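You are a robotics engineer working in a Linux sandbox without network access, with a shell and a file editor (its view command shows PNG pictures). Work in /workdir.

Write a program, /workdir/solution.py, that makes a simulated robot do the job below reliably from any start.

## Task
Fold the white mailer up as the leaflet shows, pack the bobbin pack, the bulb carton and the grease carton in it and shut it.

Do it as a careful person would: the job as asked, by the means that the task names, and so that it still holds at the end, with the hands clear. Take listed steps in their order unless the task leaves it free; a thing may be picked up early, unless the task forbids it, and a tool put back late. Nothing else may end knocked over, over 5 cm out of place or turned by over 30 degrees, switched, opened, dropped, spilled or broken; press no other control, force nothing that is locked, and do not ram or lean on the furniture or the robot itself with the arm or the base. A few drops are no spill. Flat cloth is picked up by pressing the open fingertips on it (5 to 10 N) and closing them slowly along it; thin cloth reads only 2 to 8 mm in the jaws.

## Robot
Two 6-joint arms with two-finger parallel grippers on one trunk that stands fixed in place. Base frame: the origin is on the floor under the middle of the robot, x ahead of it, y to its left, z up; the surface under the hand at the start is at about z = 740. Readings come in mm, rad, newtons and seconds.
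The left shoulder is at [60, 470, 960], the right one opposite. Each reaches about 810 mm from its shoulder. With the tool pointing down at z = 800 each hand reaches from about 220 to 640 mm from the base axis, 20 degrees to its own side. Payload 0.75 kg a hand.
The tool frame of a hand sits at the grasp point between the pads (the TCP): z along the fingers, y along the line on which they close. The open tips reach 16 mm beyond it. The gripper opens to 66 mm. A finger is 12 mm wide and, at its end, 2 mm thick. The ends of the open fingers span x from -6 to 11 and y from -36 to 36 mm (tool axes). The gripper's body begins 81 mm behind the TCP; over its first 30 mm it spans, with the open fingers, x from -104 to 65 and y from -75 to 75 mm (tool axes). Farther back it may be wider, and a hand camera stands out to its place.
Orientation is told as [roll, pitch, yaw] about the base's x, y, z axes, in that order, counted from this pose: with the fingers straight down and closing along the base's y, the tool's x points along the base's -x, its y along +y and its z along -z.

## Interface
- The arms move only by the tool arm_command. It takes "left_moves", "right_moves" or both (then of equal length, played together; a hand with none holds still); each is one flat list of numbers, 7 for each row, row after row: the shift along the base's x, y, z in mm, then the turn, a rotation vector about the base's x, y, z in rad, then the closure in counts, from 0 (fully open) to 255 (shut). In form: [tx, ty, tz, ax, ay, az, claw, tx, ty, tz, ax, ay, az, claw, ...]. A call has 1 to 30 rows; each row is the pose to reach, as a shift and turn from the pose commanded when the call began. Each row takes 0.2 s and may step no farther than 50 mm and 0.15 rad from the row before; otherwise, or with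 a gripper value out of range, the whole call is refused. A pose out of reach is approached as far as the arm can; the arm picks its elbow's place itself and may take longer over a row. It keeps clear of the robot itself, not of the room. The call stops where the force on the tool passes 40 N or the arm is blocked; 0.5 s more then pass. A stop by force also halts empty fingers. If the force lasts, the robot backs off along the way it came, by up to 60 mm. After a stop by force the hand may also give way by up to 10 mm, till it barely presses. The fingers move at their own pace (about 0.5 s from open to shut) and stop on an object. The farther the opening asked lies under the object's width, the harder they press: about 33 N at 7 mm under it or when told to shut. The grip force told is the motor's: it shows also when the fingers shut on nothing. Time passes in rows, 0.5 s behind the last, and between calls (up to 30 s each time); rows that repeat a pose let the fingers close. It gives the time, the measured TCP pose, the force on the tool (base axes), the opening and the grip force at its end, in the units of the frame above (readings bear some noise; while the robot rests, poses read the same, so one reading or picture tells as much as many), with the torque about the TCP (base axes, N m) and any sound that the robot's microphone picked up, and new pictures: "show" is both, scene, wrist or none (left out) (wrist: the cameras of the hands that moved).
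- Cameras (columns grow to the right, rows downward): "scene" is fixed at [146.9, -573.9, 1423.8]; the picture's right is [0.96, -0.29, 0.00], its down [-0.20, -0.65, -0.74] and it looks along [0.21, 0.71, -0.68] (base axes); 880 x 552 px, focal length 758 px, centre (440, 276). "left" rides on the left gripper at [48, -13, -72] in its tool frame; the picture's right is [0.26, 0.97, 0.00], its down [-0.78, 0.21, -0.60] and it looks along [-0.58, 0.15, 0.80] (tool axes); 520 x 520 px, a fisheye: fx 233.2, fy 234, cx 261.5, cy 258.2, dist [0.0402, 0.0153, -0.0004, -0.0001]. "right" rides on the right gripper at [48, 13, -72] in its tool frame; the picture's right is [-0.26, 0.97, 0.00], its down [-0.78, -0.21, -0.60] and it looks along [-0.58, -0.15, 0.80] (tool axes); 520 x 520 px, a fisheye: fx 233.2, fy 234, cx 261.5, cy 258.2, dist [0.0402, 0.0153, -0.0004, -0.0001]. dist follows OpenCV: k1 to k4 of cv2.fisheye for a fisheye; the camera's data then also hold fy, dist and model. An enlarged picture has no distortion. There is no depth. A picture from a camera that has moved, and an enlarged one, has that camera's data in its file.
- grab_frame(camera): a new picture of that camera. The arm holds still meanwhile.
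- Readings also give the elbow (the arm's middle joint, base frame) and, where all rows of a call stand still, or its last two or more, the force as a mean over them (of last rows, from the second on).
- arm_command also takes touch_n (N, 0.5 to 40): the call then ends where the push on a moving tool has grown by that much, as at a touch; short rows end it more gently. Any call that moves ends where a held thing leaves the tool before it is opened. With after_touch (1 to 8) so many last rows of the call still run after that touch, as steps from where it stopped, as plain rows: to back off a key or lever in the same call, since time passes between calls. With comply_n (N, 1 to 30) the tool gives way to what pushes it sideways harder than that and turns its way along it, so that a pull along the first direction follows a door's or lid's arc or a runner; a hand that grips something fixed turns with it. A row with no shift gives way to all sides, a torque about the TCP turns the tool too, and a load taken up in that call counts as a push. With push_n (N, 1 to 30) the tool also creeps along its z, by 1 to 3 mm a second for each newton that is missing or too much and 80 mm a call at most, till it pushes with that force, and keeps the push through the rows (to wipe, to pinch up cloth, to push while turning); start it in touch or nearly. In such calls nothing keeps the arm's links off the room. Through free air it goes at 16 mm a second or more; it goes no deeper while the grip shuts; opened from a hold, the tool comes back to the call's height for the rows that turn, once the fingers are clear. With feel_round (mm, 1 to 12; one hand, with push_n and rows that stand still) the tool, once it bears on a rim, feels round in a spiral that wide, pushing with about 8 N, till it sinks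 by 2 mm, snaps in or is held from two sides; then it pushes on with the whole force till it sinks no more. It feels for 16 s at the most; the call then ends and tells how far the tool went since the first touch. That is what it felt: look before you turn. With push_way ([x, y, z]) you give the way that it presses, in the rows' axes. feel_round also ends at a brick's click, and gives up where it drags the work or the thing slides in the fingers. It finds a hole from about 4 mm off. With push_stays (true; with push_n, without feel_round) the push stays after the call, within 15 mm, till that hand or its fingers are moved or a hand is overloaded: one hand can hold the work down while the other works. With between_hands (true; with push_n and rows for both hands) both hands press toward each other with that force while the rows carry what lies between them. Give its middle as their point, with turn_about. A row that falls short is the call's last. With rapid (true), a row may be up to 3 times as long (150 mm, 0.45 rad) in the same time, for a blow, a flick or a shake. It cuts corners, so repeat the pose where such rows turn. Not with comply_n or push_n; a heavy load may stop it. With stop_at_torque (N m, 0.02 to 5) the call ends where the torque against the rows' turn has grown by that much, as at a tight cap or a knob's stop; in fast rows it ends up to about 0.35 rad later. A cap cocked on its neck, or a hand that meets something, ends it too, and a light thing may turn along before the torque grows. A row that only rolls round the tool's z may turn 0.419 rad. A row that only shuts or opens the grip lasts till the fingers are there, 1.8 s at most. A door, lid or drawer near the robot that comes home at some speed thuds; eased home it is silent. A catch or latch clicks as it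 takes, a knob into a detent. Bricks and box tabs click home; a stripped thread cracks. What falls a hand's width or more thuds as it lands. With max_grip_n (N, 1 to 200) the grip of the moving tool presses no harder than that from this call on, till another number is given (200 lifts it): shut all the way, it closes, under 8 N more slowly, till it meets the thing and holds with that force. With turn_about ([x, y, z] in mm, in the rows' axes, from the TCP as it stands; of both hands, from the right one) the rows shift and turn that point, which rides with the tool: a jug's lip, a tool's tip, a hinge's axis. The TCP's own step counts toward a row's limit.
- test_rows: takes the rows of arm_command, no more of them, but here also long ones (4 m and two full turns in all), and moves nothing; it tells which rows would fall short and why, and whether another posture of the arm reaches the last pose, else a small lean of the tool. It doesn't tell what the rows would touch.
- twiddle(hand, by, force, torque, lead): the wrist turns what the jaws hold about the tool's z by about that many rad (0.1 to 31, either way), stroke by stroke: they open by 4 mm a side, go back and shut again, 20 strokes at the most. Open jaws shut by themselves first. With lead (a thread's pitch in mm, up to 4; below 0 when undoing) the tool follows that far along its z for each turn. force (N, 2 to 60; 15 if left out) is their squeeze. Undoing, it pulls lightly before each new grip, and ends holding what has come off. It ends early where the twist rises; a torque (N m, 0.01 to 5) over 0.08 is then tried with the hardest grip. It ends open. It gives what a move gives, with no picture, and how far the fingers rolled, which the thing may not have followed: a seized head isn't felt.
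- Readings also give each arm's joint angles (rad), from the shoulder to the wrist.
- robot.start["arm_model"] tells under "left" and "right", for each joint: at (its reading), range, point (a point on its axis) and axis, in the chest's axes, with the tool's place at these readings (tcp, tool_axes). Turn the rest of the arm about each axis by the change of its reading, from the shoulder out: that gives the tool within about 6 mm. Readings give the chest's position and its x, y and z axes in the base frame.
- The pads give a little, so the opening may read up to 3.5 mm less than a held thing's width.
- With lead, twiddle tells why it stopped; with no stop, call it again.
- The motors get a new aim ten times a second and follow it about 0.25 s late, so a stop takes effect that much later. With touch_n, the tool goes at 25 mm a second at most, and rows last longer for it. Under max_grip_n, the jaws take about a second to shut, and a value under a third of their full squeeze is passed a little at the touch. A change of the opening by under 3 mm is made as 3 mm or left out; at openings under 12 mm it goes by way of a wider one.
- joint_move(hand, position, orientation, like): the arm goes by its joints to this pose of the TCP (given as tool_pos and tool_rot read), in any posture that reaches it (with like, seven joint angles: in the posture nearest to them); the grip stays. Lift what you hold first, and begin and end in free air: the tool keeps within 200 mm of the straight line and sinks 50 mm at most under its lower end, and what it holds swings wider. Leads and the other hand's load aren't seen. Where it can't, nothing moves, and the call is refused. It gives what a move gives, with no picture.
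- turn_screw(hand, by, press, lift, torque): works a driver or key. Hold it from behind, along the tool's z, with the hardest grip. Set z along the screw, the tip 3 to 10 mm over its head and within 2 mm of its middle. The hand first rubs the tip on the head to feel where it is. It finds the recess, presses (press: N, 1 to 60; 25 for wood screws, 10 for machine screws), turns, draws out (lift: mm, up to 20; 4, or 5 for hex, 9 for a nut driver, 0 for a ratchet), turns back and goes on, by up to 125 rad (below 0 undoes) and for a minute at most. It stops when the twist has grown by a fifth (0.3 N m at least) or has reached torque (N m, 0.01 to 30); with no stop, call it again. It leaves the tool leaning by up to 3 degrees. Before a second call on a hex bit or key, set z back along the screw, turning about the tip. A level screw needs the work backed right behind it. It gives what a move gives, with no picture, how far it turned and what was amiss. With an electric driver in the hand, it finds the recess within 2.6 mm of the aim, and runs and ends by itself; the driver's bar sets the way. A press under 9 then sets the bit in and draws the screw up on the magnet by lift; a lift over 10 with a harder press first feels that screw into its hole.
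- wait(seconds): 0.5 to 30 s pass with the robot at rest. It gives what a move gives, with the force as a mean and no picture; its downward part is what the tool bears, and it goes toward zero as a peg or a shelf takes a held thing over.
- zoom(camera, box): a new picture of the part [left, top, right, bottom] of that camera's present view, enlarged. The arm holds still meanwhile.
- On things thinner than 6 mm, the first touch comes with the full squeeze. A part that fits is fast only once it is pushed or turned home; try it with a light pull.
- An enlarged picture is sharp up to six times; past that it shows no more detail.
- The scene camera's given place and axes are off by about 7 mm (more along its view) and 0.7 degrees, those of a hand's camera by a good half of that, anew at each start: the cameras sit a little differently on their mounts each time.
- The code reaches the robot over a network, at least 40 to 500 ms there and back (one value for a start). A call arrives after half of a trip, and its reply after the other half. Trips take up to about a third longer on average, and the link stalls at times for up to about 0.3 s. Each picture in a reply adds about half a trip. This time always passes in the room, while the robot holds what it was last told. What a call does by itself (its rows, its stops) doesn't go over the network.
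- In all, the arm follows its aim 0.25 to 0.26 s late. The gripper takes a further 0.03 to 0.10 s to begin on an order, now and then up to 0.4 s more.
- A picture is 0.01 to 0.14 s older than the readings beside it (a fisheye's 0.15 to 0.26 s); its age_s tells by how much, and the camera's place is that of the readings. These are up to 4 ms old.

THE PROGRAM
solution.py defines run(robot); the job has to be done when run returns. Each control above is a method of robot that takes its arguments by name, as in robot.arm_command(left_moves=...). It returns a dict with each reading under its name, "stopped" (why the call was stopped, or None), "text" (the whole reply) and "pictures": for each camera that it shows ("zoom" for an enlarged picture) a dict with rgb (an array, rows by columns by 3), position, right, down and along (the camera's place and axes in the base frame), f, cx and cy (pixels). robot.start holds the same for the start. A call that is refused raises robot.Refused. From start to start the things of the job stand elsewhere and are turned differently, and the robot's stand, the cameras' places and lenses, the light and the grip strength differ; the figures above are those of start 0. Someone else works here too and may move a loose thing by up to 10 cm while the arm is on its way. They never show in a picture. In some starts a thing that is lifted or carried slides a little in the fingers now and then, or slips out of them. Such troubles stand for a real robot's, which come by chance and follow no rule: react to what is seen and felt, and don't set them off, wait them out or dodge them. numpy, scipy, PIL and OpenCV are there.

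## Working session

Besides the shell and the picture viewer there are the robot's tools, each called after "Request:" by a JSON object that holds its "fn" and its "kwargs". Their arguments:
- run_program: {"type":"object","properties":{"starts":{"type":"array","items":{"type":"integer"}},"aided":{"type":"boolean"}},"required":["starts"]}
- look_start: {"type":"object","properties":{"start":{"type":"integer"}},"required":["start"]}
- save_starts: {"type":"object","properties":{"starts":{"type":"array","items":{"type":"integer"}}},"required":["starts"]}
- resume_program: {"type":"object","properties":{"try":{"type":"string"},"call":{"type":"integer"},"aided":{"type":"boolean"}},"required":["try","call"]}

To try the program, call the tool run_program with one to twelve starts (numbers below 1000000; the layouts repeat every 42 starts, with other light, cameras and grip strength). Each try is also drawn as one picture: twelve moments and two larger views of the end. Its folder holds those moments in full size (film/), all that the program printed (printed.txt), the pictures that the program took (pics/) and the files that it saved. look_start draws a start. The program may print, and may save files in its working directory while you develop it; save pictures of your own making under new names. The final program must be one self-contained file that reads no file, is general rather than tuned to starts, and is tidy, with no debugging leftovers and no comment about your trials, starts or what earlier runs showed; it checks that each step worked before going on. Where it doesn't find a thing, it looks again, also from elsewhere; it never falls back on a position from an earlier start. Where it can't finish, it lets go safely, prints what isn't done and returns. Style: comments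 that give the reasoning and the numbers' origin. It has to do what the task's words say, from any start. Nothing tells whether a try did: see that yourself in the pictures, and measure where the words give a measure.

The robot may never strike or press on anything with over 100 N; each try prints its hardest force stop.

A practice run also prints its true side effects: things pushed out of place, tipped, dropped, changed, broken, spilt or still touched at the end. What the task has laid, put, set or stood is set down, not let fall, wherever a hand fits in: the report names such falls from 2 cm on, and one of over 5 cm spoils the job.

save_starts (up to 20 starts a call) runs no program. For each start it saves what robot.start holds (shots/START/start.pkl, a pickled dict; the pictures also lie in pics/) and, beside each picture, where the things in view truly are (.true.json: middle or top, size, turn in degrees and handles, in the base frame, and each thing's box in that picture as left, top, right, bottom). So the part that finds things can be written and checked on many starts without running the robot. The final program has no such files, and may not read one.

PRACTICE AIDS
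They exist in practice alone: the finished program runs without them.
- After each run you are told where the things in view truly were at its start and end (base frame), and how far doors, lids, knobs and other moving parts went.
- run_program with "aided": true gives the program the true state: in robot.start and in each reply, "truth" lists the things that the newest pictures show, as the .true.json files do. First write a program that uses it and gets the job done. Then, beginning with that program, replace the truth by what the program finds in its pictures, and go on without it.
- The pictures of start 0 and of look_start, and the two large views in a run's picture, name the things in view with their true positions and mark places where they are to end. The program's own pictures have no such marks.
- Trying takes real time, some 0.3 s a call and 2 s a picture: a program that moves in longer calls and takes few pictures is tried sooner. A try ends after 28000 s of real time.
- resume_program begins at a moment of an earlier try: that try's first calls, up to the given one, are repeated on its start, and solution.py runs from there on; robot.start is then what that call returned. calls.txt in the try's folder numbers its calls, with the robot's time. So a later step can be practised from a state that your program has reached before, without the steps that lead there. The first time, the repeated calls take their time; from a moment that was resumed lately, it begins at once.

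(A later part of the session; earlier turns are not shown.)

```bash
                options += [(worth[k], hand, grasp, room, carton._replace(x=places[k, 0], y=places[k, 1], yaw=places[k, 2],
                                                                          floor=TABLE))
                            for k in np.argsort(-worth)[:60] if span[k] < REACH]
        for _, hand, grasp, room, there in sorted(options, key=lambda option: -option[0]):
            if self.grasp_ease(hand, there, grasp, room) > 2:
                break
        else:
            return False
        if self.pick(hand, name, grasp):
            if self.put(hand, name, grasp, self.grasp_goal(there, grasp, 0, 40), self.grasp_goal(there, grasp, 0, 0.5)):
                self.cartons[name] = there
            else:
                self.find_cartons([name])
        return True
E
cat > src/p7_job.py <<'E'


# ---------------------------------------------------------------- the job

EARS_SITE = vec(372, 110, -90)
WALL_SITES = {RIGHT: vec(371, 109, -90), LEFT: vec(385, 60, -85)}
PACKING_SITE = vec(385, 70, -62)
LID_SITE = vec(378, 15, -90)

STEADY = leaning(5, 31, 185)
FRONT_STROKE = [(35, -101, 10, -90, 9, 0, 30), (35, -87, 8, -90, 9, 0, 30), (35, -76, 21, -90, 9, 0, 30),
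                (35, -64, 32, -90, 9, 0, 30), (35, -52, 39, -101, 10, 0, 30), (35, -40, 44, -110, 12, 0, 30),
                (35, -27, 44, -116, 13, 0, 30), (35, -17, 40, -121, 15, 0, 30), (35, -9, 34, -125, 17, 0, 30),
                (35, -3, 24, -125, 17, 0, 30)]
EAR_STROKES = {
    ("back ear", LEFT): [(114, 86, 10, 0, 40, -24, 0), (116, 73, 10, 0, 40, -24, 0), (117, 49, 14, -15, 40, -39, 0),
                         (103, 29, 18, -15, 40, -39, 0), (83, 21, 20, -15, 50, -63, 0), (68, 23, 20, -15, 50, -63, 0),
                         (54, 31, 19, -25, 50, -73, 0)],
    ("front ear", LEFT): [(114, -82, 11, -20, 40, -129, 0), (114, -68, 11, -20, 40, -129, 0),
                          (112, -43, 13, -20, 40, -129, 0), (101, -28, 15, -20, 40, -129, 0),
                          (85, -21, 17, -15, 40, -124, 0), (70, -22, 17, -15, 40, -124, 0),
                          (55, -30, 17, -15, 40, -124, 0)],
    ("back ear", RIGHT): [(119, 84, 11, 13, 38, -20, 0), (121, 67, 12, 13, 38, -20, 0), (120, 46, 14, 6, 38, -16, 0),
                          (106, 26, 19, -1, 40, -12, 0), (86, 19, 21, -7, 44, -16, 0), (66, 22, 21, -11, 50, -24, 0),
                          (52, 30, 19, -14, 54, -30, 0)],
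    ("front ear", RIGHT): [(106, -53, 13, -60, 8, 30, 30), (106, -46, 13, -60, 8, 30, 30), (100, -30, 16, -45, 8, 45, 30),
                           (85, -19, 18, -30, 9, 60, 30), (68, -18, 19, -15, 10, 75, 30), (54, -23, 19, 0, 12, 88, 30),
                           (39, -31, 19, 20, 16, 92, 30)],
}
WALL_STROKE = [(208, -15, 32, 6, 46, 0, 0), (175, -15, 38, 6, 46, 0, 0), (152, -15, 52, 7, 42, 10, 0),
               (135, -18, 64, 6, 33, 35, 0), (135, -29, 62, 0, 22, 70, 58), (110, -20, 62, -11, 15, 90, 58),
               (94, -20, 53, -23, 15, 90, 58), (66, -20, 48, -40, 15, 90, 45), (67, -20, 39, -51, 14, 90, 42),
               (69, -20, 25, -70, 12, 90, 35), (72, -20, 12, -90, 11, 90, 30)]
SLOTS = {"bobbin pack": (1, 0), "grease carton": (-44, 15), "bulb carton": (45, -15)}
LID_HINGE, LID_LENGTH = vec(0, 54, 54.5), 104.5


def back_push(angle, force=0):
    """Shut fingertips behind the back wall; the hand slants so that lid, wings and table stay clear of it."""
    x, slant, rise, roll = (np.interp(angle, (45, 62, 75, 85, 95, 110, 125, 160), row) for row in (
        (-65, -65, -50, 0, 25, 25, 20, 5), (52, 47, 38, 30, 30, 24, 20, 18),
        (42, 33, 25, 20, 24, 40, 50, 72), (238, 240, 255, 260, 255, 250, 250, 265)))
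    tip = vec(x, 54, CARD / 2) + np.interp(angle, (45, 80, 130, 160), (45, 55, 52, 46)) * spoke(angle) + 4 * spoke(angle - 90)
    return tip, pointing(sin(slant) * X - cos(slant) * spoke(rise), X) @ about(Z, roll), 0, force * spoke(angle + 100)


def crest(side, gap=0, lid=0, flap=0, push=0):
    """The pinch on the tuck flap, from one side, with lid and flap folded so far."""
    crease = LID_HINGE + LID_LENGTH * spoke(90 + lid)
    folded = about(X, lid + flap)
    return crease + folded @ (side * 42, 0, 28), folded @ pointing(-vec(side * sin(68), 0, cos(68)), Z), gap, -push * Z


def wing_push(side, angle, force=0):
    """One finger behind an upright lid's wing; the gap narrows so that the other finger misses the lid."""
    azimuth = np.interp(angle, (0, 120), (28, 0))
    rot = pointing(-vec(side * cos(azimuth) * cos(25), sin(azimuth) * cos(25), sin(25)), Z)
    normal = vec(side * sin(angle), cos(angle), 0)
    tip = vec(side * 72.3, 54, 107) + np.interp(angle, (0, 70), (26, 33)) * vec(side * cos(angle), -sin(angle), 0) + 1.5 * normal
    gap = min(46, 55.5 - tip[1] + np.interp(angle, (100, 135), (12, 0))) if angle > 60 else 46
    return tip + gap / 2 * across(rot, Y), rot, gap, -force * np.interp(angle, (-10, 10, 110, 140), (0, 1, 1, 0)) * normal


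def straddle(lid, flap, force=0):
    """One finger on the lid and one on the flap, astride their crease."""
    crease = LID_HINGE - 12 * X + LID_LENGTH * spoke(90 + lid)
    on_lid = crease - 18 * spoke(90 + lid) + 1.5 * spoke(lid)
    on_flap = crease + 25 * spoke(90 + lid + flap) + 1.5 * spoke(lid + flap)
    rot = pointing(np.cross(unit(on_lid - on_flap), X) - np.tan(np.radians(10)) * X, X)
    return (on_lid + on_flap) / 2, rot, np.linalg.norm(on_lid - on_flap), force * spoke(lid + flap + 180)


def backstop(y, force=0):
    return vec(-12, y, 42), leaning(146, 61, 235), 0, -force * Y


def lid_press(lid, gap=46, lean=-12, force=0):
    """The back finger on the lid, 20 mm from the flap's crease."""
    rot = pointing(-vec(0.18, -np.tan(np.radians(lean)), 1), X)
    tip = LID_HINGE - 10 * X + (LID_LENGTH - 20) * spoke(90 + lid) + 1.5 * spoke(lid)
    return tip - gap / 2 * across(rot, Y), rot, gap, -force * Z


class Job(Hands):
    """The leaflet's steps."""

    def lay_out(self):
        """Choose where each fold is made, clear the cartons from there and bring the blank to the first place."""
        self.back_site = vec(max(318, self.table.front + 45), 115, -90)
        self.front_site = vec(max(378, self.table.front + 118), 110, -90)
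        self.wing_site = self.back_site.copy()
        while self.table.before_leaflet(self.box.at(self.wing_site).outline()).min() < 16:
            self.wing_site[0] -= 2
        self.box = self.box.at(self.box.site - (0, 0, 360 * np.round((self.box.site[2] + 90) / 360)))
        for _ in range(10):
            free = self.free_ground()
            crowding = sorted((free(carton.cloud()).min(), name) for name, carton in self.cartons.items())
            if not any(self.shift(name, free) for room, name in crowding if room < -6):
                break
        self.withdraw("right")
        self.drag("left", (0, 10), [leaning(0, 0, camera) for camera in range(0, 360, 30)], self.wing_site)
        self.box = Mailer(*self.box.site)
        self.sittings.append((self.box, []))
        self.portray(7)

    def free_ground(self):
        """A function: how far points lie from the ground that the blank and the hands will sweep."""
        sites = [*self.route(self.wing_site), *np.linspace(self.wing_site, self.front_site, 5)]
        swept = cKDTree(np.vstack([self.box.at(site).cloud()[::2] for site in sites]))
        near, far = self.wing_site[0], self.front_site[0]

        def free(points):
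            beyond = np.maximum(near - points[..., 0], points[..., 0] - far)
            edge = 110 - np.interp(beyond, (65, 85, 115, 135), (212, 165, 165, 132))
            return np.minimum(swept.query(points, distance_upper_bound=100)[0] - 14, edge - points[..., 1])
        return free

    def steady(self, force, spot=(126, 0), favour=None):
        return self.hold("right", spot, STEADY, force, favour)

    def slide(self, site):
        self.drag("right", (124, 0), [STEADY], site)

    def lift_wing(self):
        """Raise the left wing by the friction of a fingertip that bears on its cut edge, and pinch it."""
        crease, span = vec(-72.3, 165, 0), 43.4
        rot = leaning(180, 9, -90)
        outer = across(rot, -X)

        def finger(radius, angle, up=0, spread=66, gap=0):
            return crease + radius * vec(-cos(angle), 0, sin(angle)) + up * Z - outer * spread / 2, rot, gap

        def height():
            return (self.at("left") + outer * self.arms["left"].width / 2)[2]

        self.fly("left", finger(span + 6, 0, 60, gap=66))
        self.see("left")
        (spot, held, _), = self.choose("right", [[posed((50, 120, 12, a, 32, a + 180, 66))] for a in (0, -12, -25)], enough=8)
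        self.hold("right", spot[:2], held, 22)
        self.see("left", "right")
        self.go("left", finger(span + 6, 0, 14, gap=66))
        self.settle("left", finger(span + 6, 0, 9, gap=66))
        heights = []
        for up in range(0, -19, -3):          # down till the table stops the finger
            self.go("left", finger(span + 6, 0, up, gap=66), pace=3, touching=True)
            heights.append(height())
            if len(heights) > 2 and heights[-3] - heights[-1] < 1.2:
                break
        for _ in range(2):
            self.go("left", *[finger(span + 6, 0, up)] * 2, touching=True, max_grip_n=4.5)
        radius = span + 2
        self.go("left", finger(radius, 0, up), pace=1.2, touching=True)
        while height() < heights[-1] + 4 and up < 16:
            up, radius = up + 1.5, max(radius - 0.8, span - 5)
            self.go("left", finger(radius, 0, up), touching=True)
        angles = np.linspace(np.degrees(up / span) + 5, 50, 8)
        self.go("left", *[finger(span - 5, angle) for angle in angles], pace=3, touching=True)
        self.go("left", *[finger(span - 5, 50, gap=66)] * 2, finger(span + 8, 25, 0, 50, 50),
                finger(span + 8, 5, 0, 40, 40), max_grip_n=200)
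        self.expect({("wing", LEFT): 28})
        self.see("left", "right", loose={("wing", LEFT): 20})
        if self.box.folds["wing", LEFT] < 12:
            self.go("left", finger(span + 8, 5, 50, 40, 40))
            self.unhold("right")
            return False
        self.go("left", *[finger(42, angle, -down, 40, 40) for angle, down in
                          ((25, 13), (35, 13), (45, 13), (60, 14), (75, 17), (90, 22))], pace=6, touching=True)
        self.go("left", *[self.wing_pinch(0, gap) for gap in (20, 0, 0)], pace=6, touching=True)
        self.expect({("wing", LEFT): 90})
        return True

    @staticmethod
    def wing_pinch(back, gap=0):
        rise = np.interp(back, (0, 45, 80, 100), (90, 125, 135, 138))
        tip = vec(-72.3, 54, CARD / 2) + 114 * spoke(back) + 16.5 * spoke(back + 90)
        return tip, pointing(-spoke(rise), spoke(rise + 90)), gap

    def start_back_wall(self):
        """Swing lid and back wall up by the wing, far enough for fingers to get behind the wall."""
        for _ in range(4):
            if self.lift_wing():
                break
        else:
            raise Unfinished("the lid's wing does not come up")
        self.unhold("right", 14)
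        goal, = self.choose("right", [[posed((45, y, 14, a, 32, 180, 0))] for y, a in ((-15, -20), (-10, -10), (-5, 0))])
        self.fly("right", goal)
        pressed = raised(goal, -11)
        self.go("right", pressed, (*pressed, -22 * Z), pace=4, touching=True)
        self.go("left", *[self.wing_pinch(angle) for angle in np.linspace(0, 96, 16)], pace=12, touching=True, max_grip_n=18)
        self.robot.wait(seconds=15)
        opened = self.wing_pinch(96, 40)
        self.go("left", opened, opened, backed(opened, 40), max_grip_n=200)
        self.expect({"back": 41, ("wing", LEFT): 52})
        self.unhold("right", 20)
        self.fly("left", posed((190, 20, 150, 0, 20, -90, 66), LEFT))
        self.see("left", "right", loose={"back": 15, "lid": 8, ("wing", LEFT): 15})
        if self.box.folds["back"] < 25:
            raise Unfinished("the back wall has not come up")

    def nip_front_wall(self):
        """One finger pins the bottom, the other bears on the wall's cut edge; the hand then rolls over the first."""
        middle, force = vec(24, -78, 0), 22
        self.fly("left", (middle + 60 * Z, leaning(0, 0, 0), 66))
        self.see("left", "right")
        rot = self.hold("left", middle[:2], about(-X, -2.6) @ leaning(0, 0, 0), force, favour=Y)
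        outer = across(rot, -Y)
        pin = middle + 1.5 * Z - 33 * outer

        def rolled(angle, gap, push):
            return pin + about(-X, angle) @ outer * 30.5, about(-X, angle) @ rot, gap, -push * Z

        self.go("left", *[rolled(0, 0, force)] * 4, touching=True, max_grip_n=8)
        self.go("left", *[rolled(angle, 0, force) for angle in np.linspace(4, 42, 11)], pace=3, touching=True)
        self.go("left", rolled(42, 66, force), rolled(42, 66, force), rolled(42, 66, 0), touching=True, max_grip_n=200)
        tip, leant, _, _ = rolled(42, 66, 0)
        self.go("left", (tip + (0, -6, 8), leant, 66), (middle + (0, -12, 45), rot, 66), pace=12)
        self.expect({"front": 22})
        self.see("left", "right", loose={"front": 15})

    def front_wall(self):
        self.slide(self.front_site)
        self.fly("right", (vec(190, 0, 70), STEADY, 66))
        for _ in range(4):
            if self.box.folds["front"] < 12:
                self.nip_front_wall()
        if self.box.folds["front"] < 12:
            raise Unfinished("the front wall does not come off the table")
        self.steady(28, favour=-Y)
        self.see("left", "right")
        stroke = [posed(row) for row in FRONT_STROKE]
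        self.go("left", raised(stroke[0], 27), stroke[0])
        self.go("left", *stroke[1:], pace=6, touching=True)
        self.robot.wait(seconds=15)
        self.go("left", *[raised(goal, 3) for goal in stroke[:3:-1]], raised(stroke[2], 55), pace=10)
        self.expect({"front": 85})
        self.see("left", "right", loose={"front": 15})
        self.unhold("right", 20)

    def finish_back_wall(self):
        self.withdraw("left")
        self.slide(self.back_site)
        self.steady(30, (150, 0))
        start = back_push(36)
        self.fly("left", (start[0] + (-90, 18, 32), *start[1:3]))
        self.see("left", "right")
        self.go("left", start)
        self.go("left", *[back_push(angle) for angle in np.linspace(40, 130, 16)], pace=8, touching=True)
        self.go("left", *[back_push(angle) for angle in np.linspace(120, 72, 6)], pace=15)
        self.expect({"back": 70})
        self.see("right", loose={"back": 15})
        self.go("left", *[back_push(angle, np.interp(angle, (110, 150), (0, 13))) for angle in np.linspace(72, 150, 14)],
                pace=8, touching=True)
        self.robot.wait(seconds=20)
        self.go("left", *[back_push(angle) for angle in np.linspace(140, 80, 10)], pace=15)
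        end = back_push(78)
        self.go("left", (end[0] + (-60, 12, 21), *end[1:3]))
        self.expect({"back": 88})
        self.fly("left", raised(posed(EAR_STROKES["back ear", LEFT][0], LEFT), 70))
        self.see("left", "right", loose={"back": 12})
        self.unhold("right", 20)

    def ear(self, name):
        side = name[1]
        hand, stroke = hand_of(side), [posed(row, side) for row in EAR_STROKES[name]]
        self.fly(hand, backed(stroke[0], 60))
        self.see(*HANDS)
        self.go(hand, backed(stroke[0], 60), stroke[0])
        self.go(hand, *stroke[1:], pace=6, touching=True)
        self.robot.wait(seconds=8)
        self.go(hand, *stroke[-2:2:-1], backed(stroke[3], 60), pace=10)
        self.expect({name: 80})
        self.see(*HANDS, loose={name: 15})

    def ears(self):
        self.withdraw("left")
        self.slide(EARS_SITE)
        self.steady(26)
        self.ear(("back ear", LEFT))
        self.ear(("front ear", LEFT))
        self.unhold("right")
        self.hold("left", (-125, 0), leaning(175, 28, -5), 25)
        self.ear(("back ear", RIGHT))
        self.ear(("front ear", RIGHT))
        self.unhold("left")

    def flatten_wing(self):
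        """Push the left wing back, out of the side wall's way."""
        self.go("right", handle(RIGHT, push=15), touching=True)
        start, middle, end = (posed((x, y, z, 0, 30, 0, 0), LEFT) for x, y, z in ((95, 5, 115), (100, 55, 115), (100, 125, 100)))
        self.fly("left", start)
        self.go("left", middle, end, pace=8, touching=True)
        self.robot.wait(seconds=5)
        self.go("left", middle, posed((150, 20, 130, 0, 30, 0, 0), LEFT))
        self.expect({("wing", LEFT): 5})
        self.see("left", loose={("wing", LEFT): 15})
        self.go("right", handle(RIGHT), touching=True)

    def roll_wall(self, side):
        hand, other = hand_of(side), hand_of(-side)
        stroke = [posed(row, side) for row in WALL_STROKE]
        self.carry(-side, WALL_SITES[side], 8)
        self.fly(hand, posed((235, -15, 90, *WALL_STROKE[0][3:]), side))
        self.see(hand)
        self.go(other, handle(-side, up=12, roll=12), pace=8, touching=True)
        self.go(hand, posed((225, -15, 60, *WALL_STROKE[0][3:]), side), stroke[0])
        self.go(hand, stroke[1], pace=5, touching=True)
        self.rig.move(**{hand: [self.box.goal(*stroke[2])] * 2,
                         other: [self.box.goal(*handle(-side, up=2)), self.box.goal(*handle(-side, push=12))]},
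                      pace=5, touching=True)
        self.go(hand, *stroke[3:6], pace=6, touching=True)
        self.go(hand, *stroke[6:], pace=6, touching=True)
        self.expect({("outer", side): 90, ("top", side): 90, ("inner", side): 90})

    def lock_wall(self, side):
        hand, arm = hand_of(side), self.arms[hand_of(side)]
        for height in (12, 16, 19, 22, 25):
            pinch = posed((80, -20, height, -90, 11, 90, 0), side)
            self.go(hand, *[pinch] * 4, touching=True, max_grip_n=15)
            if arm.width < 11:
                break
        tip, rot = self.at(hand), pinch[1]
        for force, grip in ((5, 15), (15, 15), (25, 15), (15, 8)):
            self.go(hand, *[(tip, rot, 0, -force * Z)] * 4, touching=True, max_grip_n=grip)
        self.go(hand, (tip, rot, 0), touching=True)
        self.go(hand, (tip, rot, 30), (tip, rot, 30), backed((tip, rot, 30), 60), pace=10, max_grip_n=200)
        top = posed((77, -18, 57, 0, 0, 50, 0), side)
        self.go(hand, raised(top, 25))
        self.see(hand, loose={("outer", side): 6, ("top", side): 10, ("inner", side): 15})
        self.go(hand, raised(top, 7))
        self.settle(hand, raised(top, 7))
        self.go(hand, (*top, -30 * Z), touching=True)
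        self.go(hand, top, raised(top, 35))

    def side_wall(self, side):
        self.withdraw(hand_of(side))
        self.grab(-side)
        if side == LEFT:
            self.flatten_wing()
        self.roll_wall(side)
        self.lock_wall(side)
        if side == LEFT:
            self.withdraw("left")
            self.carry(RIGHT, PACKING_SITE)
        self.let_go(-side)

    def slot_goal(self, name, up):
        x, tilt = SLOTS[name]
        size = self.cartons[name].size
        height = CARD + max(7, size[2] / 2 - 1) + abs(sin(tilt)) * size[0] / 2 + 1
        rot = about(Y, tilt) @ leaning(-90, PACKING_LEAN, 90)
        return self.box.goal(vec(x + 0.008 * tilt * up, 4, height + up), rot, 0)

    def pack(self, name):
        for _ in range(8):
            carton = self.cartons[name]
            options = [(min(3, self.grasp_ease(hand, carton, grasp, self.gauge(hand, [name]))), hand, grasp)
                       for hand in HANDS[::-1] for grasp in ((PACKING_LEAN, 1, 1), (PACKING_LEAN, -1, 1))]
            ease, hand, grasp = max(options, key=lambda option: option[0])
            if ease < -2:
                box = cKDTree(self.box.cloud() * (1, 1, 0))
                if not self.shift(name, lambda points: box.query(points * (1, 1, 0))[0] - 45):
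                    raise Unfinished(f"the {name} lies where no hand can take it")
                continue
            self.withdraw(hand_of(-side_of(hand)))
            self.travel(hand, self.slot_goal(name, 80)._replace(gap=66))
            self.see(hand)
            if self.pick(hand, name, grasp):
                if self.put(hand, name, grasp, self.slot_goal(name, 70), self.slot_goal(name, 0)):
                    x, y, _ = self.box.world((SLOTS[name][0], 4, 0))
                    del self.cartons[name]
                    return
                self.find_cartons([name])
        raise Unfinished(f"the {name} is not packed")

    def pack_all(self):
        for name in SLOTS:
            self.pack(name)
        self.withdraw("left")
        self.grab(RIGHT)
        self.carry(RIGHT, LID_SITE, 3)
        self.let_go(RIGHT)

    def take_flap(self, side):
        hand = hand_of(side)
        self.fly(hand, backed(crest(side, 36), 60))
        self.see(hand)
        self.go(hand, backed(crest(side, 36), 45), crest(side, 36), pace=10, max_grip_n=200)
        self.settle(hand, crest(side, 36))
        self.go(hand, *[crest(side)] * 4, crest(side, push=6), touching=True)

    def leave_flap(self, side, lid=0, flap=0):
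        hand, opened = hand_of(side), crest(side, 34, lid, flap)
        self.go(hand, crest(side, 0, lid, flap), touching=True)
        self.go(hand, opened, opened, backed(opened, 100), pace=12)

    def fold_wing(self, side):
        hand, start = hand_of(side), wing_push(side, -35)
        aside = vec(side, 0, 0.3)
        self.fly(hand, (start[0] + 50 * aside, *start[1:3]))
        self.go(hand, start)
        self.see(hand)
        self.sweep({hand: [wing_push(side, angle, 4) for angle in np.linspace(-20, 152, 18)]})
        self.robot.wait(seconds=15)
        end = wing_push(side, 75)
        self.go(hand, *[wing_push(side, angle) for angle in np.linspace(152, 75, 7)], (end[0] + 100 * aside, *end[1:3]), pace=10)
        self.expect({("wing", side): 88})
        self.see(hand, loose={("wing", side): 12})

    def wings(self):
        self.take_flap(LEFT)
        self.fold_wing(RIGHT)
        self.take_flap(RIGHT)
        self.leave_flap(LEFT)
        self.fold_wing(LEFT)

    def prefold(self):
        self.fly("left", (vec(-190, 90, 110), backstop(0)[1], 0))
        self.go("right", *[crest(RIGHT, 0, 0, angle, 5) for angle in np.linspace(0, 84, 9)], pace=6, touching=True)
        self.robot.wait(seconds=8)
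        self.sweep({"right": [crest(RIGHT, 0, 56 * t, 84 - 30 * t, 3) for t in np.linspace(0, 1, 9)]})
        self.robot.wait(seconds=12)
        self.go("right", *[crest(RIGHT, 0, 56 - 24 * t, 54 - 6 * t) for t in np.linspace(0, 1, 5)], pace=6, touching=True)
        self.leave_flap(RIGHT, 32, 48)
        self.expect({"lid": 31, "flap": 44})
        self.see(*HANDS, loose={"lid": 10, "flap": 12})

    def shut(self):
        lid, flap = self.box.folds["lid"], self.box.folds["flap"]
        self.fly("left", (vec(-98, 87, 63), *backstop(0)[1:3]))
        self.go("left", backstop(67))
        self.settle("left", backstop(67))
        self.go("left", backstop(54), pace=3, touching=True)
        self.see(*HANDS)
        behind = self.at("left")[1]
        first = straddle(58, flap + 3)

        def lowering(angle):
            return first[0] + LID_LENGTH * (spoke(90 + angle) - spoke(148)), *first[1:3]

        self.fly("right", raised(lowering(lid), 40))
        self.go("right", raised(lowering(lid), 12))
        self.see("right")
        self.sweep({"right": [lowering(angle) for angle in np.linspace(lid, 58, 6)]})
        marks = [(58, flap + 3), (57, 75), (57, 95), (57, 112), (58, 113), (65, 111), (73, 105)]
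        path = [(*at, np.interp(at[1], (50, 110), (0, 5))) for a, b in zip(marks, marks[1:]) for at in np.linspace(a, b, 4)[1:]]
        self.sweep({"right": [straddle(*at) for at in path], "left": [backstop(behind, at[2]) for at in path]}, pace=5)
        self.go("left", backstop(behind + 5), (vec(-68, 75, 54), *backstop(0)[1:3]))
        self.go("right", lid_press(73, 36, 25), lid_press(74, 46, 5), lid_press(75), pace=4, touching=True)
        for angle, force in ((80, 2), (85, 2), (90, 2), (91, 5), (91, 10), (91, 15)):
            self.go("right", lid_press(angle, force=force), pace=4, touching=True)
        self.robot.wait(seconds=5)
        self.go("right", lid_press(90), raised(lid_press(90), 50), pace=6)
        self.expect({"lid": 90, "flap": 90})
        self.see(*HANDS, loose={"lid": 8})
        for hand in HANDS:
            self.withdraw(hand)
E
cat > dev/d2.py <<'E'


import pickle, os, time
np.set_printoptions(precision=1, suppress=True, linewidth=160)
TN={'front':'front wall','back':'back wall','lid':'lid','flap':'tuck flap'}
for _s,_w in((-1,'left'),(1,'right')):
    for _k,_n in (('front ear','front ear'),('back ear','back ear'),('outer','outer wall'),('top','wall top'),('inner','inner wall'),('wing','lid wing')): TN[_k,_s]=_w+' '+_n
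def sh(k): return k if isinstance(k,str) else ''.join(w[0] for w in k[0].split())+'LR'[k[1]>0]
class Counted:
    def __init__(s,robot,n): s.r,s.n,s.truth,s.log=robot,n,{},[]; s.note(robot.start)
    def note(s,r):
        for t in r.get('truth') or []: s.truth[t['name']]=t
    def __getattr__(s,k):
        f=getattr(s.r,k)
        if k in('start','Refused'): return f
        def g(**kw):
            s.n+=1; r=f(**kw); s.note(r)
            if r.get('stopped') or r.get('heard') or 'out of reach' in r['text']: print(f"  !{s.n} {(r.get('stopped') or '')[:40]} {r.get('heard') or ''} {'reach' if 'out of reach' in r['text'] else ''}")
            if k=='arm_command':
                import sys; fr=sys._getframe(1)
                while fr.f_back and fr.f_code.co_name in('move','go','settle','fly','travel','sweep','<listcomp>'): fr=fr.f_back
                J=s.job; hs=[h for h in HANDS if h+'_moves' in kw]; J.rig.note(r); m=s.truth.get('white mailer')
                s.log.append(f"{s.n} {fr.f_code.co_name} "+' '.join(f"{h[0]}{J.at(h) if J.box else ''} g{J.arms[h].width:.0f} F{np.round(J.arms[h].force@(J.box.rot if J.box else np.eye(3)))}" for h in hs)+(f" {np.round(J.tsite()-J.box.site)} t{m['tilt']} "+J.tf() if m and J.box else ''))
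            return r
        return g
class Dev(Job):
    TRUTH=True; gauge_=None
    def tfolds(s): return {k:s.robot.truth['white mailer '+n]['now'] for k,n in TN.items() if 'white mailer '+n in s.robot.truth}
    def tf(s): return ' '.join(f'{sh(k)}{v:.0f}' for k,v in s.tfolds().items() if abs(v)>1.5)
    def tsite(s):
        t=s.robot.truth['white mailer']; site=vec(*t['centre'][:2],t['yaw'])
        if s.gauge_ is not None:
            a,b=Mailer(*s.gauge_[0]),Mailer(*s.gauge_[1]); site=vec(*b.world(a.local(vec(*site[:2],TABLE)))[:2],site[2]+b.site[2]-a.site[2])
        site[2]+=360*np.round((s.box.site[2]-site[2])/360); return site
    def portray(s,n):
        super().portray(n)
        if 'white mailer' in s.robot.truth: s.gauge_=None; s.gauge_=(s.tsite(),s.box.site); print('  cal',s.box.site,s.box.site-s.gauge_[0],round(s.blur,2),[len(m) for _,m in s.sittings])
    def see(s,*hands,**k):
        guess=s.box; n0=s.robot.n; look=s.rig.look; V=[]
        def rec(h):
            v=look(h); V.append((h,v.picture,{n:(a.q.copy(),a.width) for n,a in s.arms.items()})); return v
        s.rig.look=rec
        try: r=super().see(*hands,**k)
        finally: del s.rig.look
        if 'white mailer' not in s.robot.truth: return r
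        import sys; tag=sys._getframe(1).f_code.co_name; T=s.tfolds(); ts=s.tsite()
        s.dump.append(dict(tag=tag,n=n0,V=V,cal={h:(a.offsets,a.mount) for h,a in s.arms.items()},guess=(guess.site,guess.folds),k=k,true=(ts,T)))
        s.robot.log.append(f"{n0} SEE {tag} err {s.box.site-ts} "+' '.join(f'{sh(n)}{s.box.folds[n]:.0f}/{v:.0f}' for n,v in T.items() if abs(s.box.folds[n]-v)>4))
        if s.TRUTH: s.box=Mailer(*ts,{**guess.folds,**T})
        return r
def stages(robot,steps,resume=None,truth=True):
    J=Dev.__new__(Dev)
    if resume:
        d=pickle.load(open(resume,'rb')); robot=Counted(robot,d.pop('n')); robot.truth={**d.pop('truth'),**robot.truth}; J.rig=Rig.__new__(Rig); J.rig.robot=J.robot=robot; J.rig.reply=robot.start; J.rig.clicks=d.pop('clicks',0); J.arms=J.rig.arms={}
        for n,v in d.pop('arms').items(): J.arms[n]=Arm.__new__(Arm); J.arms[n].__dict__.update(v)
        b=d.pop('box'); J.box=Mailer(*b[0],b[1]); J.table=Table.__new__(Table); J.table.__dict__.update(d.pop('table')); J.cartons={n:Carton(*c) for n,c in d.pop('cartons').items()}; st=d.pop('start'); J.sittings=[]; J.__dict__.update(d)
    else: robot=Counted(robot,0); J.__init__(robot); st=robot.start
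    robot.job=J; J.dump=[]; J.TRUTH=truth; st={k:v for k,v in st.items()}
    try:
        for step in steps:
            name,*args=step if isinstance(step,tuple) else (step,); t0=time.time(); tag=name+''.join(map(str,args)); robot.log.append('== '+tag)
            getattr(J,name)(*args)
            d={k:v for k,v in J.__dict__.items() if k not in('rig','robot','arms','box','table','cartons','sittings','dump','TRUTH','fit')}
            pickle.dump(dict(d,n=robot.n,truth=robot.truth,start=st,arms={n:dict(a.__dict__) for n,a in J.arms.items()},box=(J.box.site,J.box.folds),table=J.table.__dict__,cartons={n:tuple(c) for n,c in J.cartons.items()}),open(tag+'.pkl','wb'))
            print('==',tag,robot.n,f'{time.time()-t0:.0f}s',np.round(J.box.site),J.tf())
    except Unfinished as e: print('UNFINISHED',robot.n,e,J.tf())
    finally:
        pickle.dump((st,J.dump),open('sees.pkl','wb')); open('log.txt','w').write('\n'.join(robot.log))
ALL=['survey','lay_out','start_back_wall','front_wall','finish_back_wall','ears',('side_wall',1),('side_wall',-1),'pack_all','wings','prefold','shut']
E
echo "def run(robot): stages(robot,ALL)" > dev/r.py; ./c.sh dev/d2.py dev/r.py; python3 -m pyflakes solution.py 2>/dev/null | head
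```

```text
04:54:51
```

Request:
{"fn": "run_program", "kwargs": {"starts": [39], "aided": true}}

```text
start 39: the program ran to its end; ended at 1257 s after 437 calls; force stops 3, the hardest at 40 N; side effects: none; picture: runs/084_start39/film.png
truly, at the start (base frame, mm): white mailer middle [320.0, 115.0, 741.0], turned -90.0 degrees; bobbin pack middle [511.0, -94.0, 748.0], turned -104.0 degrees; white mailer inside top [324.0, 115.0, 743.0], turned -90.0 degrees; bulb carton middle [423.0, -125.0, 753.0], turned 169.0 degrees; grease carton middle [324.0, -195.0, 750.0], turned -52.0 degrees; white mailer left back ear middle [399.0, 219.0, 741.0], turned to 0.0 degrees (shut 90.0, open 0.0); white mailer back wall middle [400.0, 115.0, 741.0], turned to -0.0 degrees (shut 90.0, open 0.0); white mailer left outer wall middle [319.0, 225.0, 741.0], turned to -0.0 degrees (shut 90.0, open 0.0); white mailer left lid wing middle [480.0, 207.0, 741.0], turned to 0.0 degrees (shut 90.0, open 0.0); white mailer left wall top middle [319.0, 255.0, 741.0], turned to 0.0 degrees (shut 90.0, open 0.0); white mailer lid middle [479.0, 115.0, 741.0], turned to -0.0 degrees (shut 90.0, open 0.0); white mailer left inner wall middle [319.0, 284.0, 741.0], turned to 0.0 degrees (shut 90.0, open 0.0); white mailer left front ear middle [240.0, 218.0, 741.0], turned to -0.0 degrees (shut 90.0, open 0.0); white mailer front wall middle [239.0, 115.0, 741.0], turned to -0.0 degrees (shut 90.0, open 0.0); white mailer right back ear middle [399.0, 12.0, 741.0], turned to 0.0 degrees (shut 90.0, open 0.0); white mailer right lid wing middle [480.0, 24.0, 741.0], turned to 0.0 degrees (shut 90.0, open 0.0)
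truly, at the end (base frame, mm): white mailer middle [400.0, 69.0, 741.0], turned -67.0 degrees; bobbin pack middle [407.0, 65.0, 751.0], turned -64.0 degrees; white mailer inside top [404.0, 70.0, 743.0], turned -67.0 degrees; bulb carton middle [408.0, -239.0, 753.0], turned 104.0 degrees; grease carton middle [390.0, 113.0, 753.0], turned 113.0 degrees; white mailer left inner wall middle [355.0, 175.0, 814.0], turned to 1.3 degrees (shut 90.0, open 0.0); white mailer left front ear middle [336.0, 129.0, 770.0], turned to 88.8 degrees (shut 90.0, open 0.0); white mailer front wall middle [346.0, 46.0, 767.0], turned to 79.8 degrees (shut 90.0, open 0.0); white mailer left wall top middle [354.0, 177.0, 785.0], turned to 45.4 degrees (shut 90.0, open 0.0); white mailer left outer wall middle [360.0, 162.0, 761.0], turned to 48.2 degrees (shut 90.0, open 0.0); white mailer left back ear middle [415.0, 171.0, 775.0], turned to 67.7 degrees (shut 90.0, open 0.0); white mailer back wall middle [466.0, 97.0, 762.0], turned to 48.9 degrees (shut 90.0, open 0.0); white mailer left lid wing middle [471.0, 188.0, 832.0], turned to 59.3 degrees (shut 90.0, open 0.0); white mailer lid middle [514.0, 117.0, 821.0], turned to -0.5 degrees (shut 90.0, open 0.0); white mailer right back ear middle [484.0, 9.0, 775.0], turned to 69.7 degrees (shut 90.0, open 0.0); white mailer right front ear middle [396.0, -42.0, 768.0], turned to 29.5 degrees (shut 90.0, open 0.0)
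truly, parts that move: white mailer left back ear turns from 90 (shut) to 0 (open) degrees: 0 at the start, -4.1 to 118.3 on the way, 67.7 at the end; white mailer back wall turns from 90 (shut) to 0 (open) degrees: -0 at the start, -0 to 95.1 on the way, 48.9 at the end; white mailer left outer wall turns from 90 (shut) to 0 (open) degrees: -0 at the start, -1.3 to 92 on the way, 48.2 at the end; white mailer left lid wing turns from 90 (shut) to 0 (open) degrees: 0 at the start, 0 to 102.7 on the way, 59.3 at the end; white mailer left wall top turns from 90 (shut) to 0 (open) degrees: 0 at the start, -0.1 to 88.5 on the way, 45.4 at the end; white mailer lid turns from 90 (shut) to 0 (open) degrees: -0 at the start, -1.9 to 2.2 on the way, -0.5 at the end; white mailer left inner wall turns from 90 (shut) to 0 (open) degrees: 0 at the start, -6.4 to 7.5 on the way, 1.3 at the end; white mailer left front ear turns from 90 (shut) to 0 (open) degrees: -0 at the start, -22.6 to 143.6 on the way, 88.8 at the end
  cal [321.8 117.6 -89.6] [1.8 2.6 0.4] 0.48 [17]
== survey 53 144s [322. 118. -90.] 
  cal [322.2 117.9 -89.5] [2.2 2.9 0.5] 0.49 [17, 14]
== lay_out 110 122s [322. 118. -90.] 
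== start_back_wall 152 84s [312. 120. -85.] back42 wL52
== front_wall 206 97s [386. 107. -90.] front87 back39 feL-9 wL52 feR-9
== finish_back_wall 242 105s [296. 114. -84.] front95 back51 feL-9 wL60 feR-10 tR6
  !298 stopped in row 4 (right hand): the force  
== ears 304 139s [390. 141. -80.] front74 back44 feL85 beL69 wL60 feR23 beR70 tR7
== side_wall1 342 86s [376. 109. -88.] front87 back45 feL84 beL67 wL60 feR30 beR70 tR61
  !369 stopped in row 16 (left hand): the force  
  !370 stopped in row 7 (left hand): the force   
== side_wall-1 392 117s [385.  70. -62.] front80 back49 feL89 beL68 oL49 tL45 wL59 feR30 beR70 tR60
UNFINISHED 437 the right arm cannot reach [ 339.   64. 1038.] front80 back49 feL89 beL68 oL48 tL45 wL59 feR30 beR70 tR59
```

```bash
cd /workdir; cat > lg.sh <<'E'
#!/bin/bash
# lg.sh run from to
d=$(ls -d /workdir/runs/$1* | head -1); awk -v a=$2 -v b=$3 '($1+0>=a && $1+0<=b)' $d/log.txt | sed -e 's/\. / /g; s/\.\]/]/g; s/\[ */[/g; s/  */ /g; s/-0\([] ]\)/0\1/g' | cut -c1-${4:-170}
E
chmod +x lg.sh; ./lg.sh 084 207 242; grep SEE runs/084_start39/log.txt | head -24 | cut -c1-120
```

```text
207 withdraw l[-144.8 -63.8 142.1] g51 F[6 5 -1] [-1 -2 0] t0 front87 back39 feL-9 wL52 feR-9
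208 withdraw l[-273.4 -54.4 190.8] g66 F[2 6 -1] [-1 -2 0] t0 front87 back39 feL-9 wL52 feR-9
209 drag r[123.1 -0.2 56 ] g66 F[1 -1 -6] [-1 -2 0] t0 front87 back39 feL-9 wL52 feR-9
209 SEE drag err [-0.6 -0.3 -0.4] 
211 hold r[123.4 -0.1 13.7] g66 F[-3 1 4] [0 0 0] t0 front87 back39 feL-9 wL52 feR-9
212 hold r[123.2 -0.1 5.5] g66 F[0 1 16] [0 1 0] t0 front87 back39 feL-9 wL52 feR-9
213 drag r[117.7 -56.2 5.6] g66 F[-4 13 18] [-53 6 -2] t0 front87 back40 feL-9 wL52 feR-9
214 drag r[115.1 -64.2 5.7] g66 F[-2 13 17] [-60 9 -2] t0 front87 back40 feL-9 wL52 feR-9
215 drag r[113.7 -67.1 5.4] g66 F[-2 13 17] [-63 9 -2] t0 front87 back40 feL-9 wL52 feR-9
216 drag r[124.3 0.9 5.4] g66 F[2 -3 20] [3 0 -2] t0 front87 back40 feL-9 wL52 feR-9
217 unhold r[126.2 1.6 54.5] g66 F[-1 2 -5] [2 -3 -2] t0 front87 back40 feL-9 wL52 feR-9
217 SEE drag err [-0.5 0.7 0.1] 
219 hold r[151.7 -1.1 11.4] g66 F[-3 1 3] [0 0 0] t0 front87 back40 feL-9 wL52 feR-9
220 hold r[148.3 0.6 5.5] g66 F[-2 1 28] [1 2 1] t0 front87 back40 feL-9 wL52 feR-9
221 hold r[148.5 0.4 5.6] g66 F[-1 -1 23] [0 2 1] t0 front87 back40 feL-9 wL52 feR-9
222 hold r[148.6 0.5 5.5] g66 F[1 0 25] [0 2 1] t0 front87 back40 feL-9 wL52 feR-9
223 finish_back_wall l[-203.9 64.4 115.8] g28 F[1 -8 2] [0 2 1] t0 front87 back40 feL-9 wL51 feR-9
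224 finish_back_wall l[-154.4 110.6 56.9] g0 F[-1 -7 3] [0 2 1] t0 front87 back40 feL-9 wL51 feR-9
224 SEE finish_back_wall err [0 -1.2 -0.6] 
227 finish_back_wall l[-68.1 94.6 24.2] g0 F[-5 -9 5] [0 0 0] t0 front87 back43 feL-9 wL51 feR-9
228 finish_back_wall l[20.7 54.9 60.5] g0 F[4 13 -1] [-1 -17 0] t30 front87 back53 lid2 feL-9 wL95 feR-9 oR3 tR15 iR12
229 finish_back_wall l[9.9 50.1 57.1] g0 F[1 18 4] [-8 -15 2] t29 front87 back77 feL-9 wL102 feR-9 beR-2 oR3 tR16 iR10
230 finish_back_wall l[-51.6 74 50.2] g0 F[4 13 -7] [-8 -1 2] t9 front87 back46 feL-9 wL57 feR-9 tR7
230 SEE finish_back_wall err [-1.1 1.2 -0.1] back71/46 wL51/57 tR-1/7
232 finish_back_wall l[12.1 54 57.9] g0 F[2 19 3] [-2 -15 1] t30 front87 back70 feL-9 wL102 feR-9 oR3 tR21 iR7
233 finish_back_wall l[-6.4 48.7 41 ] g0 F[-9 16 20] [-11 -7 4] t23 front87 back95 feL-9 wL103 feR-9 beR-2 oR3 tR20
235 finish_back_wall l[3.6 60.8 56.2] g0 F[-5 -11 6] [-15 -14 5] t30 front95 back40 lid-2 feL-9 wL67 feR-10 oR8 tR16 iR7
236 finish_back_wall l[-25.4 66.8 53.9] g0 F[5 13 -8] [-16 -1 5] t10 front95 back48 feL-9 wL60 feR-10 tR8
237 finish_back_wall l[-93.6 80.8 75.5] g0 F[4 11 -7] [-16 1 5] t0 front95 back52 feL-9 wL60 feR-10 oR-2 tR2
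238 finish_back_wall l[-109.8 85 78.8] g0 F[1 9 -4] [-16 1 5] t0 front95 back52 feL-9 wL60 feR-10 oR-2 tR2
239 finish_back_wall l[-113.3 85.8 81 ] g0 F[1 6 -6] [-16 1 5] t0 front95 back52 feL-9 wL60 feR-10 oR-2 tR2
239 SEE finish_back_wall err [11.4 1.7 -5.2] front87/95 back84/52 tR7/2
242 unhold r[151.2 -3.9 23.4] g66 F[-3 4 -5] [-1 -2 0] t0 front95 back51 feL-9 wL60 feR-10 tR6
111 SEE lift_wing err [ 1.3 -0.6 -0. ] 
115 SEE lift_wing err [1.4 0.1 0.1] 
136 SEE lift_wing err [ 2.  -0.6 -0.3] 
150 SEE start_back_wall err [ 0.2 -0.   0.3] 
153 SEE drag err [ 0.   0.6 -0.1] 
162 SEE drag err [-0.3 -0.8 -0.4] 
166 SEE nip_front_wall err [-1.5 -1.2 -0.2] 
176 SEE nip_front_wall err [-0.8 -1.6  0. ] 
179 SEE nip_front_wall err [-0.9 -1.4  0.1] 
191 SEE nip_front_wall err [-1.6 -1.1 -0. ] 
197 SEE front_wall err [-1.  -0.1 -0. ] 
203 SEE front_wall err [-0.4 -0.4 -0.2] feL0/-9 feR1/-9
209 SEE drag err [-0.6 -0.3 -0.4] 
217 SEE drag err [-0.5  0.7  0.1] 
224 SEE finish_back_wall err [-0.  -1.2 -0.6] 
230 SEE finish_back_wall err [-1.1  1.2 -0.1] back71/46 wL51/57 tR-1/7
239 SEE finish_back_wall err [11.4  1.7 -5.2] front87/95 back84/52 tR7/2
245 SEE drag err [-0.5  0.7 -0.7] front95/86
255 SEE drag err [ 1.1 -0.3 -0.6] 
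260 SEE ear err [ 0.1 -1.1 -0.3] 
267 SEE ear err [ 0.2 -0.3  0.1] back47/43 beL80/67
270 SEE ear err [ 0.1 -0.3  0.1] 
276 SEE ear err [-0.3 -0.8  0.3] 
285 SEE ear err [-0.1 -1.   0.4] 
```

```bash
cd /workdir; grep -l "== backB" runs/*/printed.txt | tr '\n' ' '; f=$(grep -l "== backB" runs/*/printed.txt | tail -1); echo; sed -n '1,/== backB/p' $f | tail -14; d=$(dirname $f); diff <(sed -n '/^def backB/,/^def /p' $d/solution.py | tail -16) <(sed -n '/^def backB/,/^def /p' dev/steps.py); grep -n "^def about" -A2 $d/solution.py; ls runs/084_start39/pics | sed -n '1,400p' | grep png | tr '\n' ' ' | cut -c 900-1500
```

```text
runs/029_start39/printed.txt runs/031_start39/printed.txt runs/032_start39/printed.txt runs/033_start39/printed.txt runs/034_start39/printed.txt runs/035_start39/printed.txt runs/037_start39/printed.txt runs/038_start39/printed.txt runs/039_start39/printed.txt runs/041_start39/printed.txt runs/057_start39/printed.txt runs/058_start39/printed.txt runs/060_start39/printed.txt 
  9 [ 40.3 -25.7  28.6] g 30.7 2.2 [140, -5, 0, 39] [0. 1. 0.] 
  held [ 40.3 -25.7  28.6] g 30.7 2.2 [140, -5, 0, 39] [0. 1. 0.] 
  free [ 34.1 -79.4  72.1] g 30.1 0.1 [86, -8, 0, 39] [1. 1. 0.] 
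== front call 93 [392. 104.] -90 {'front': 86, 'back': 39, 'front earL': -8, 'wingL': 52, 'front earR': -8}
  hold right [-0.3] 0 [-1.9 -2.3 17.5]
  drag from [391. 104. -91.] to [322. 113. -92.] miss [-0.2  0.  -0. ]
  hold right [-0.3] 0 [-2.   0.3 22.3]
  130 [19.9 38.1 47. ] g 0.0 23.4 [51, 95, 4, -3, 3] [ 20. -13.   4.] 
  150 [16.4 13.3 35. ] g 0.0 23.6 [44, 141, 3, -7, 0] [0. 0. 1.] 
  13 [16.3 12.  33.8] g 0.0 23.9 [41, 143, 3, -12, 0] [0. 0. 1.] 
  16 [16.4 11.5 32.2] g 0.0 23.4 [38, 144, 3, -16, 0] [0. 0. 1.] 
  held [16.4 11.5 32.2] g 0.0 23.4 [38, 144, 3, -16, 0] [0. 0. 1.] 
  free [-199.5  130.1  121.1] g 0.0 23.3 [41, 89, 3, -14, 0] [-1. -1.  1.] 
== backB call 123 [306. 116.] -87 {'front': 76, 'back': 89, 'front earL': -8, 'back earL': -14, 'back earR': -14, 'lid': 3, 'wingL': 41, 'front earR': -8}
0a1,2
> def backB(J):
>     J.keys=[('wing',-1),'back','lid',('back ear',1),('outer',1)]
32:def about(axis, degrees):
33-    return turn(unit(axis) * np.radians(degrees))
34-
left.png 306_right.png 312_left.png 313_right.png 316_left.png 317_right.png 322_left.png 323_right.png 332_left.png 333_right.png 339_left.png 340_right.png 342_left.png 343_right.png 349_left.png 350_right.png 356_left.png 366_right.png 383_right.png 397_right.png 407_left.png 412_left.png 429_left.png 447_right.png 449_right.png 452_right.png 454_right.png 471_right.png 474_right.png 
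```

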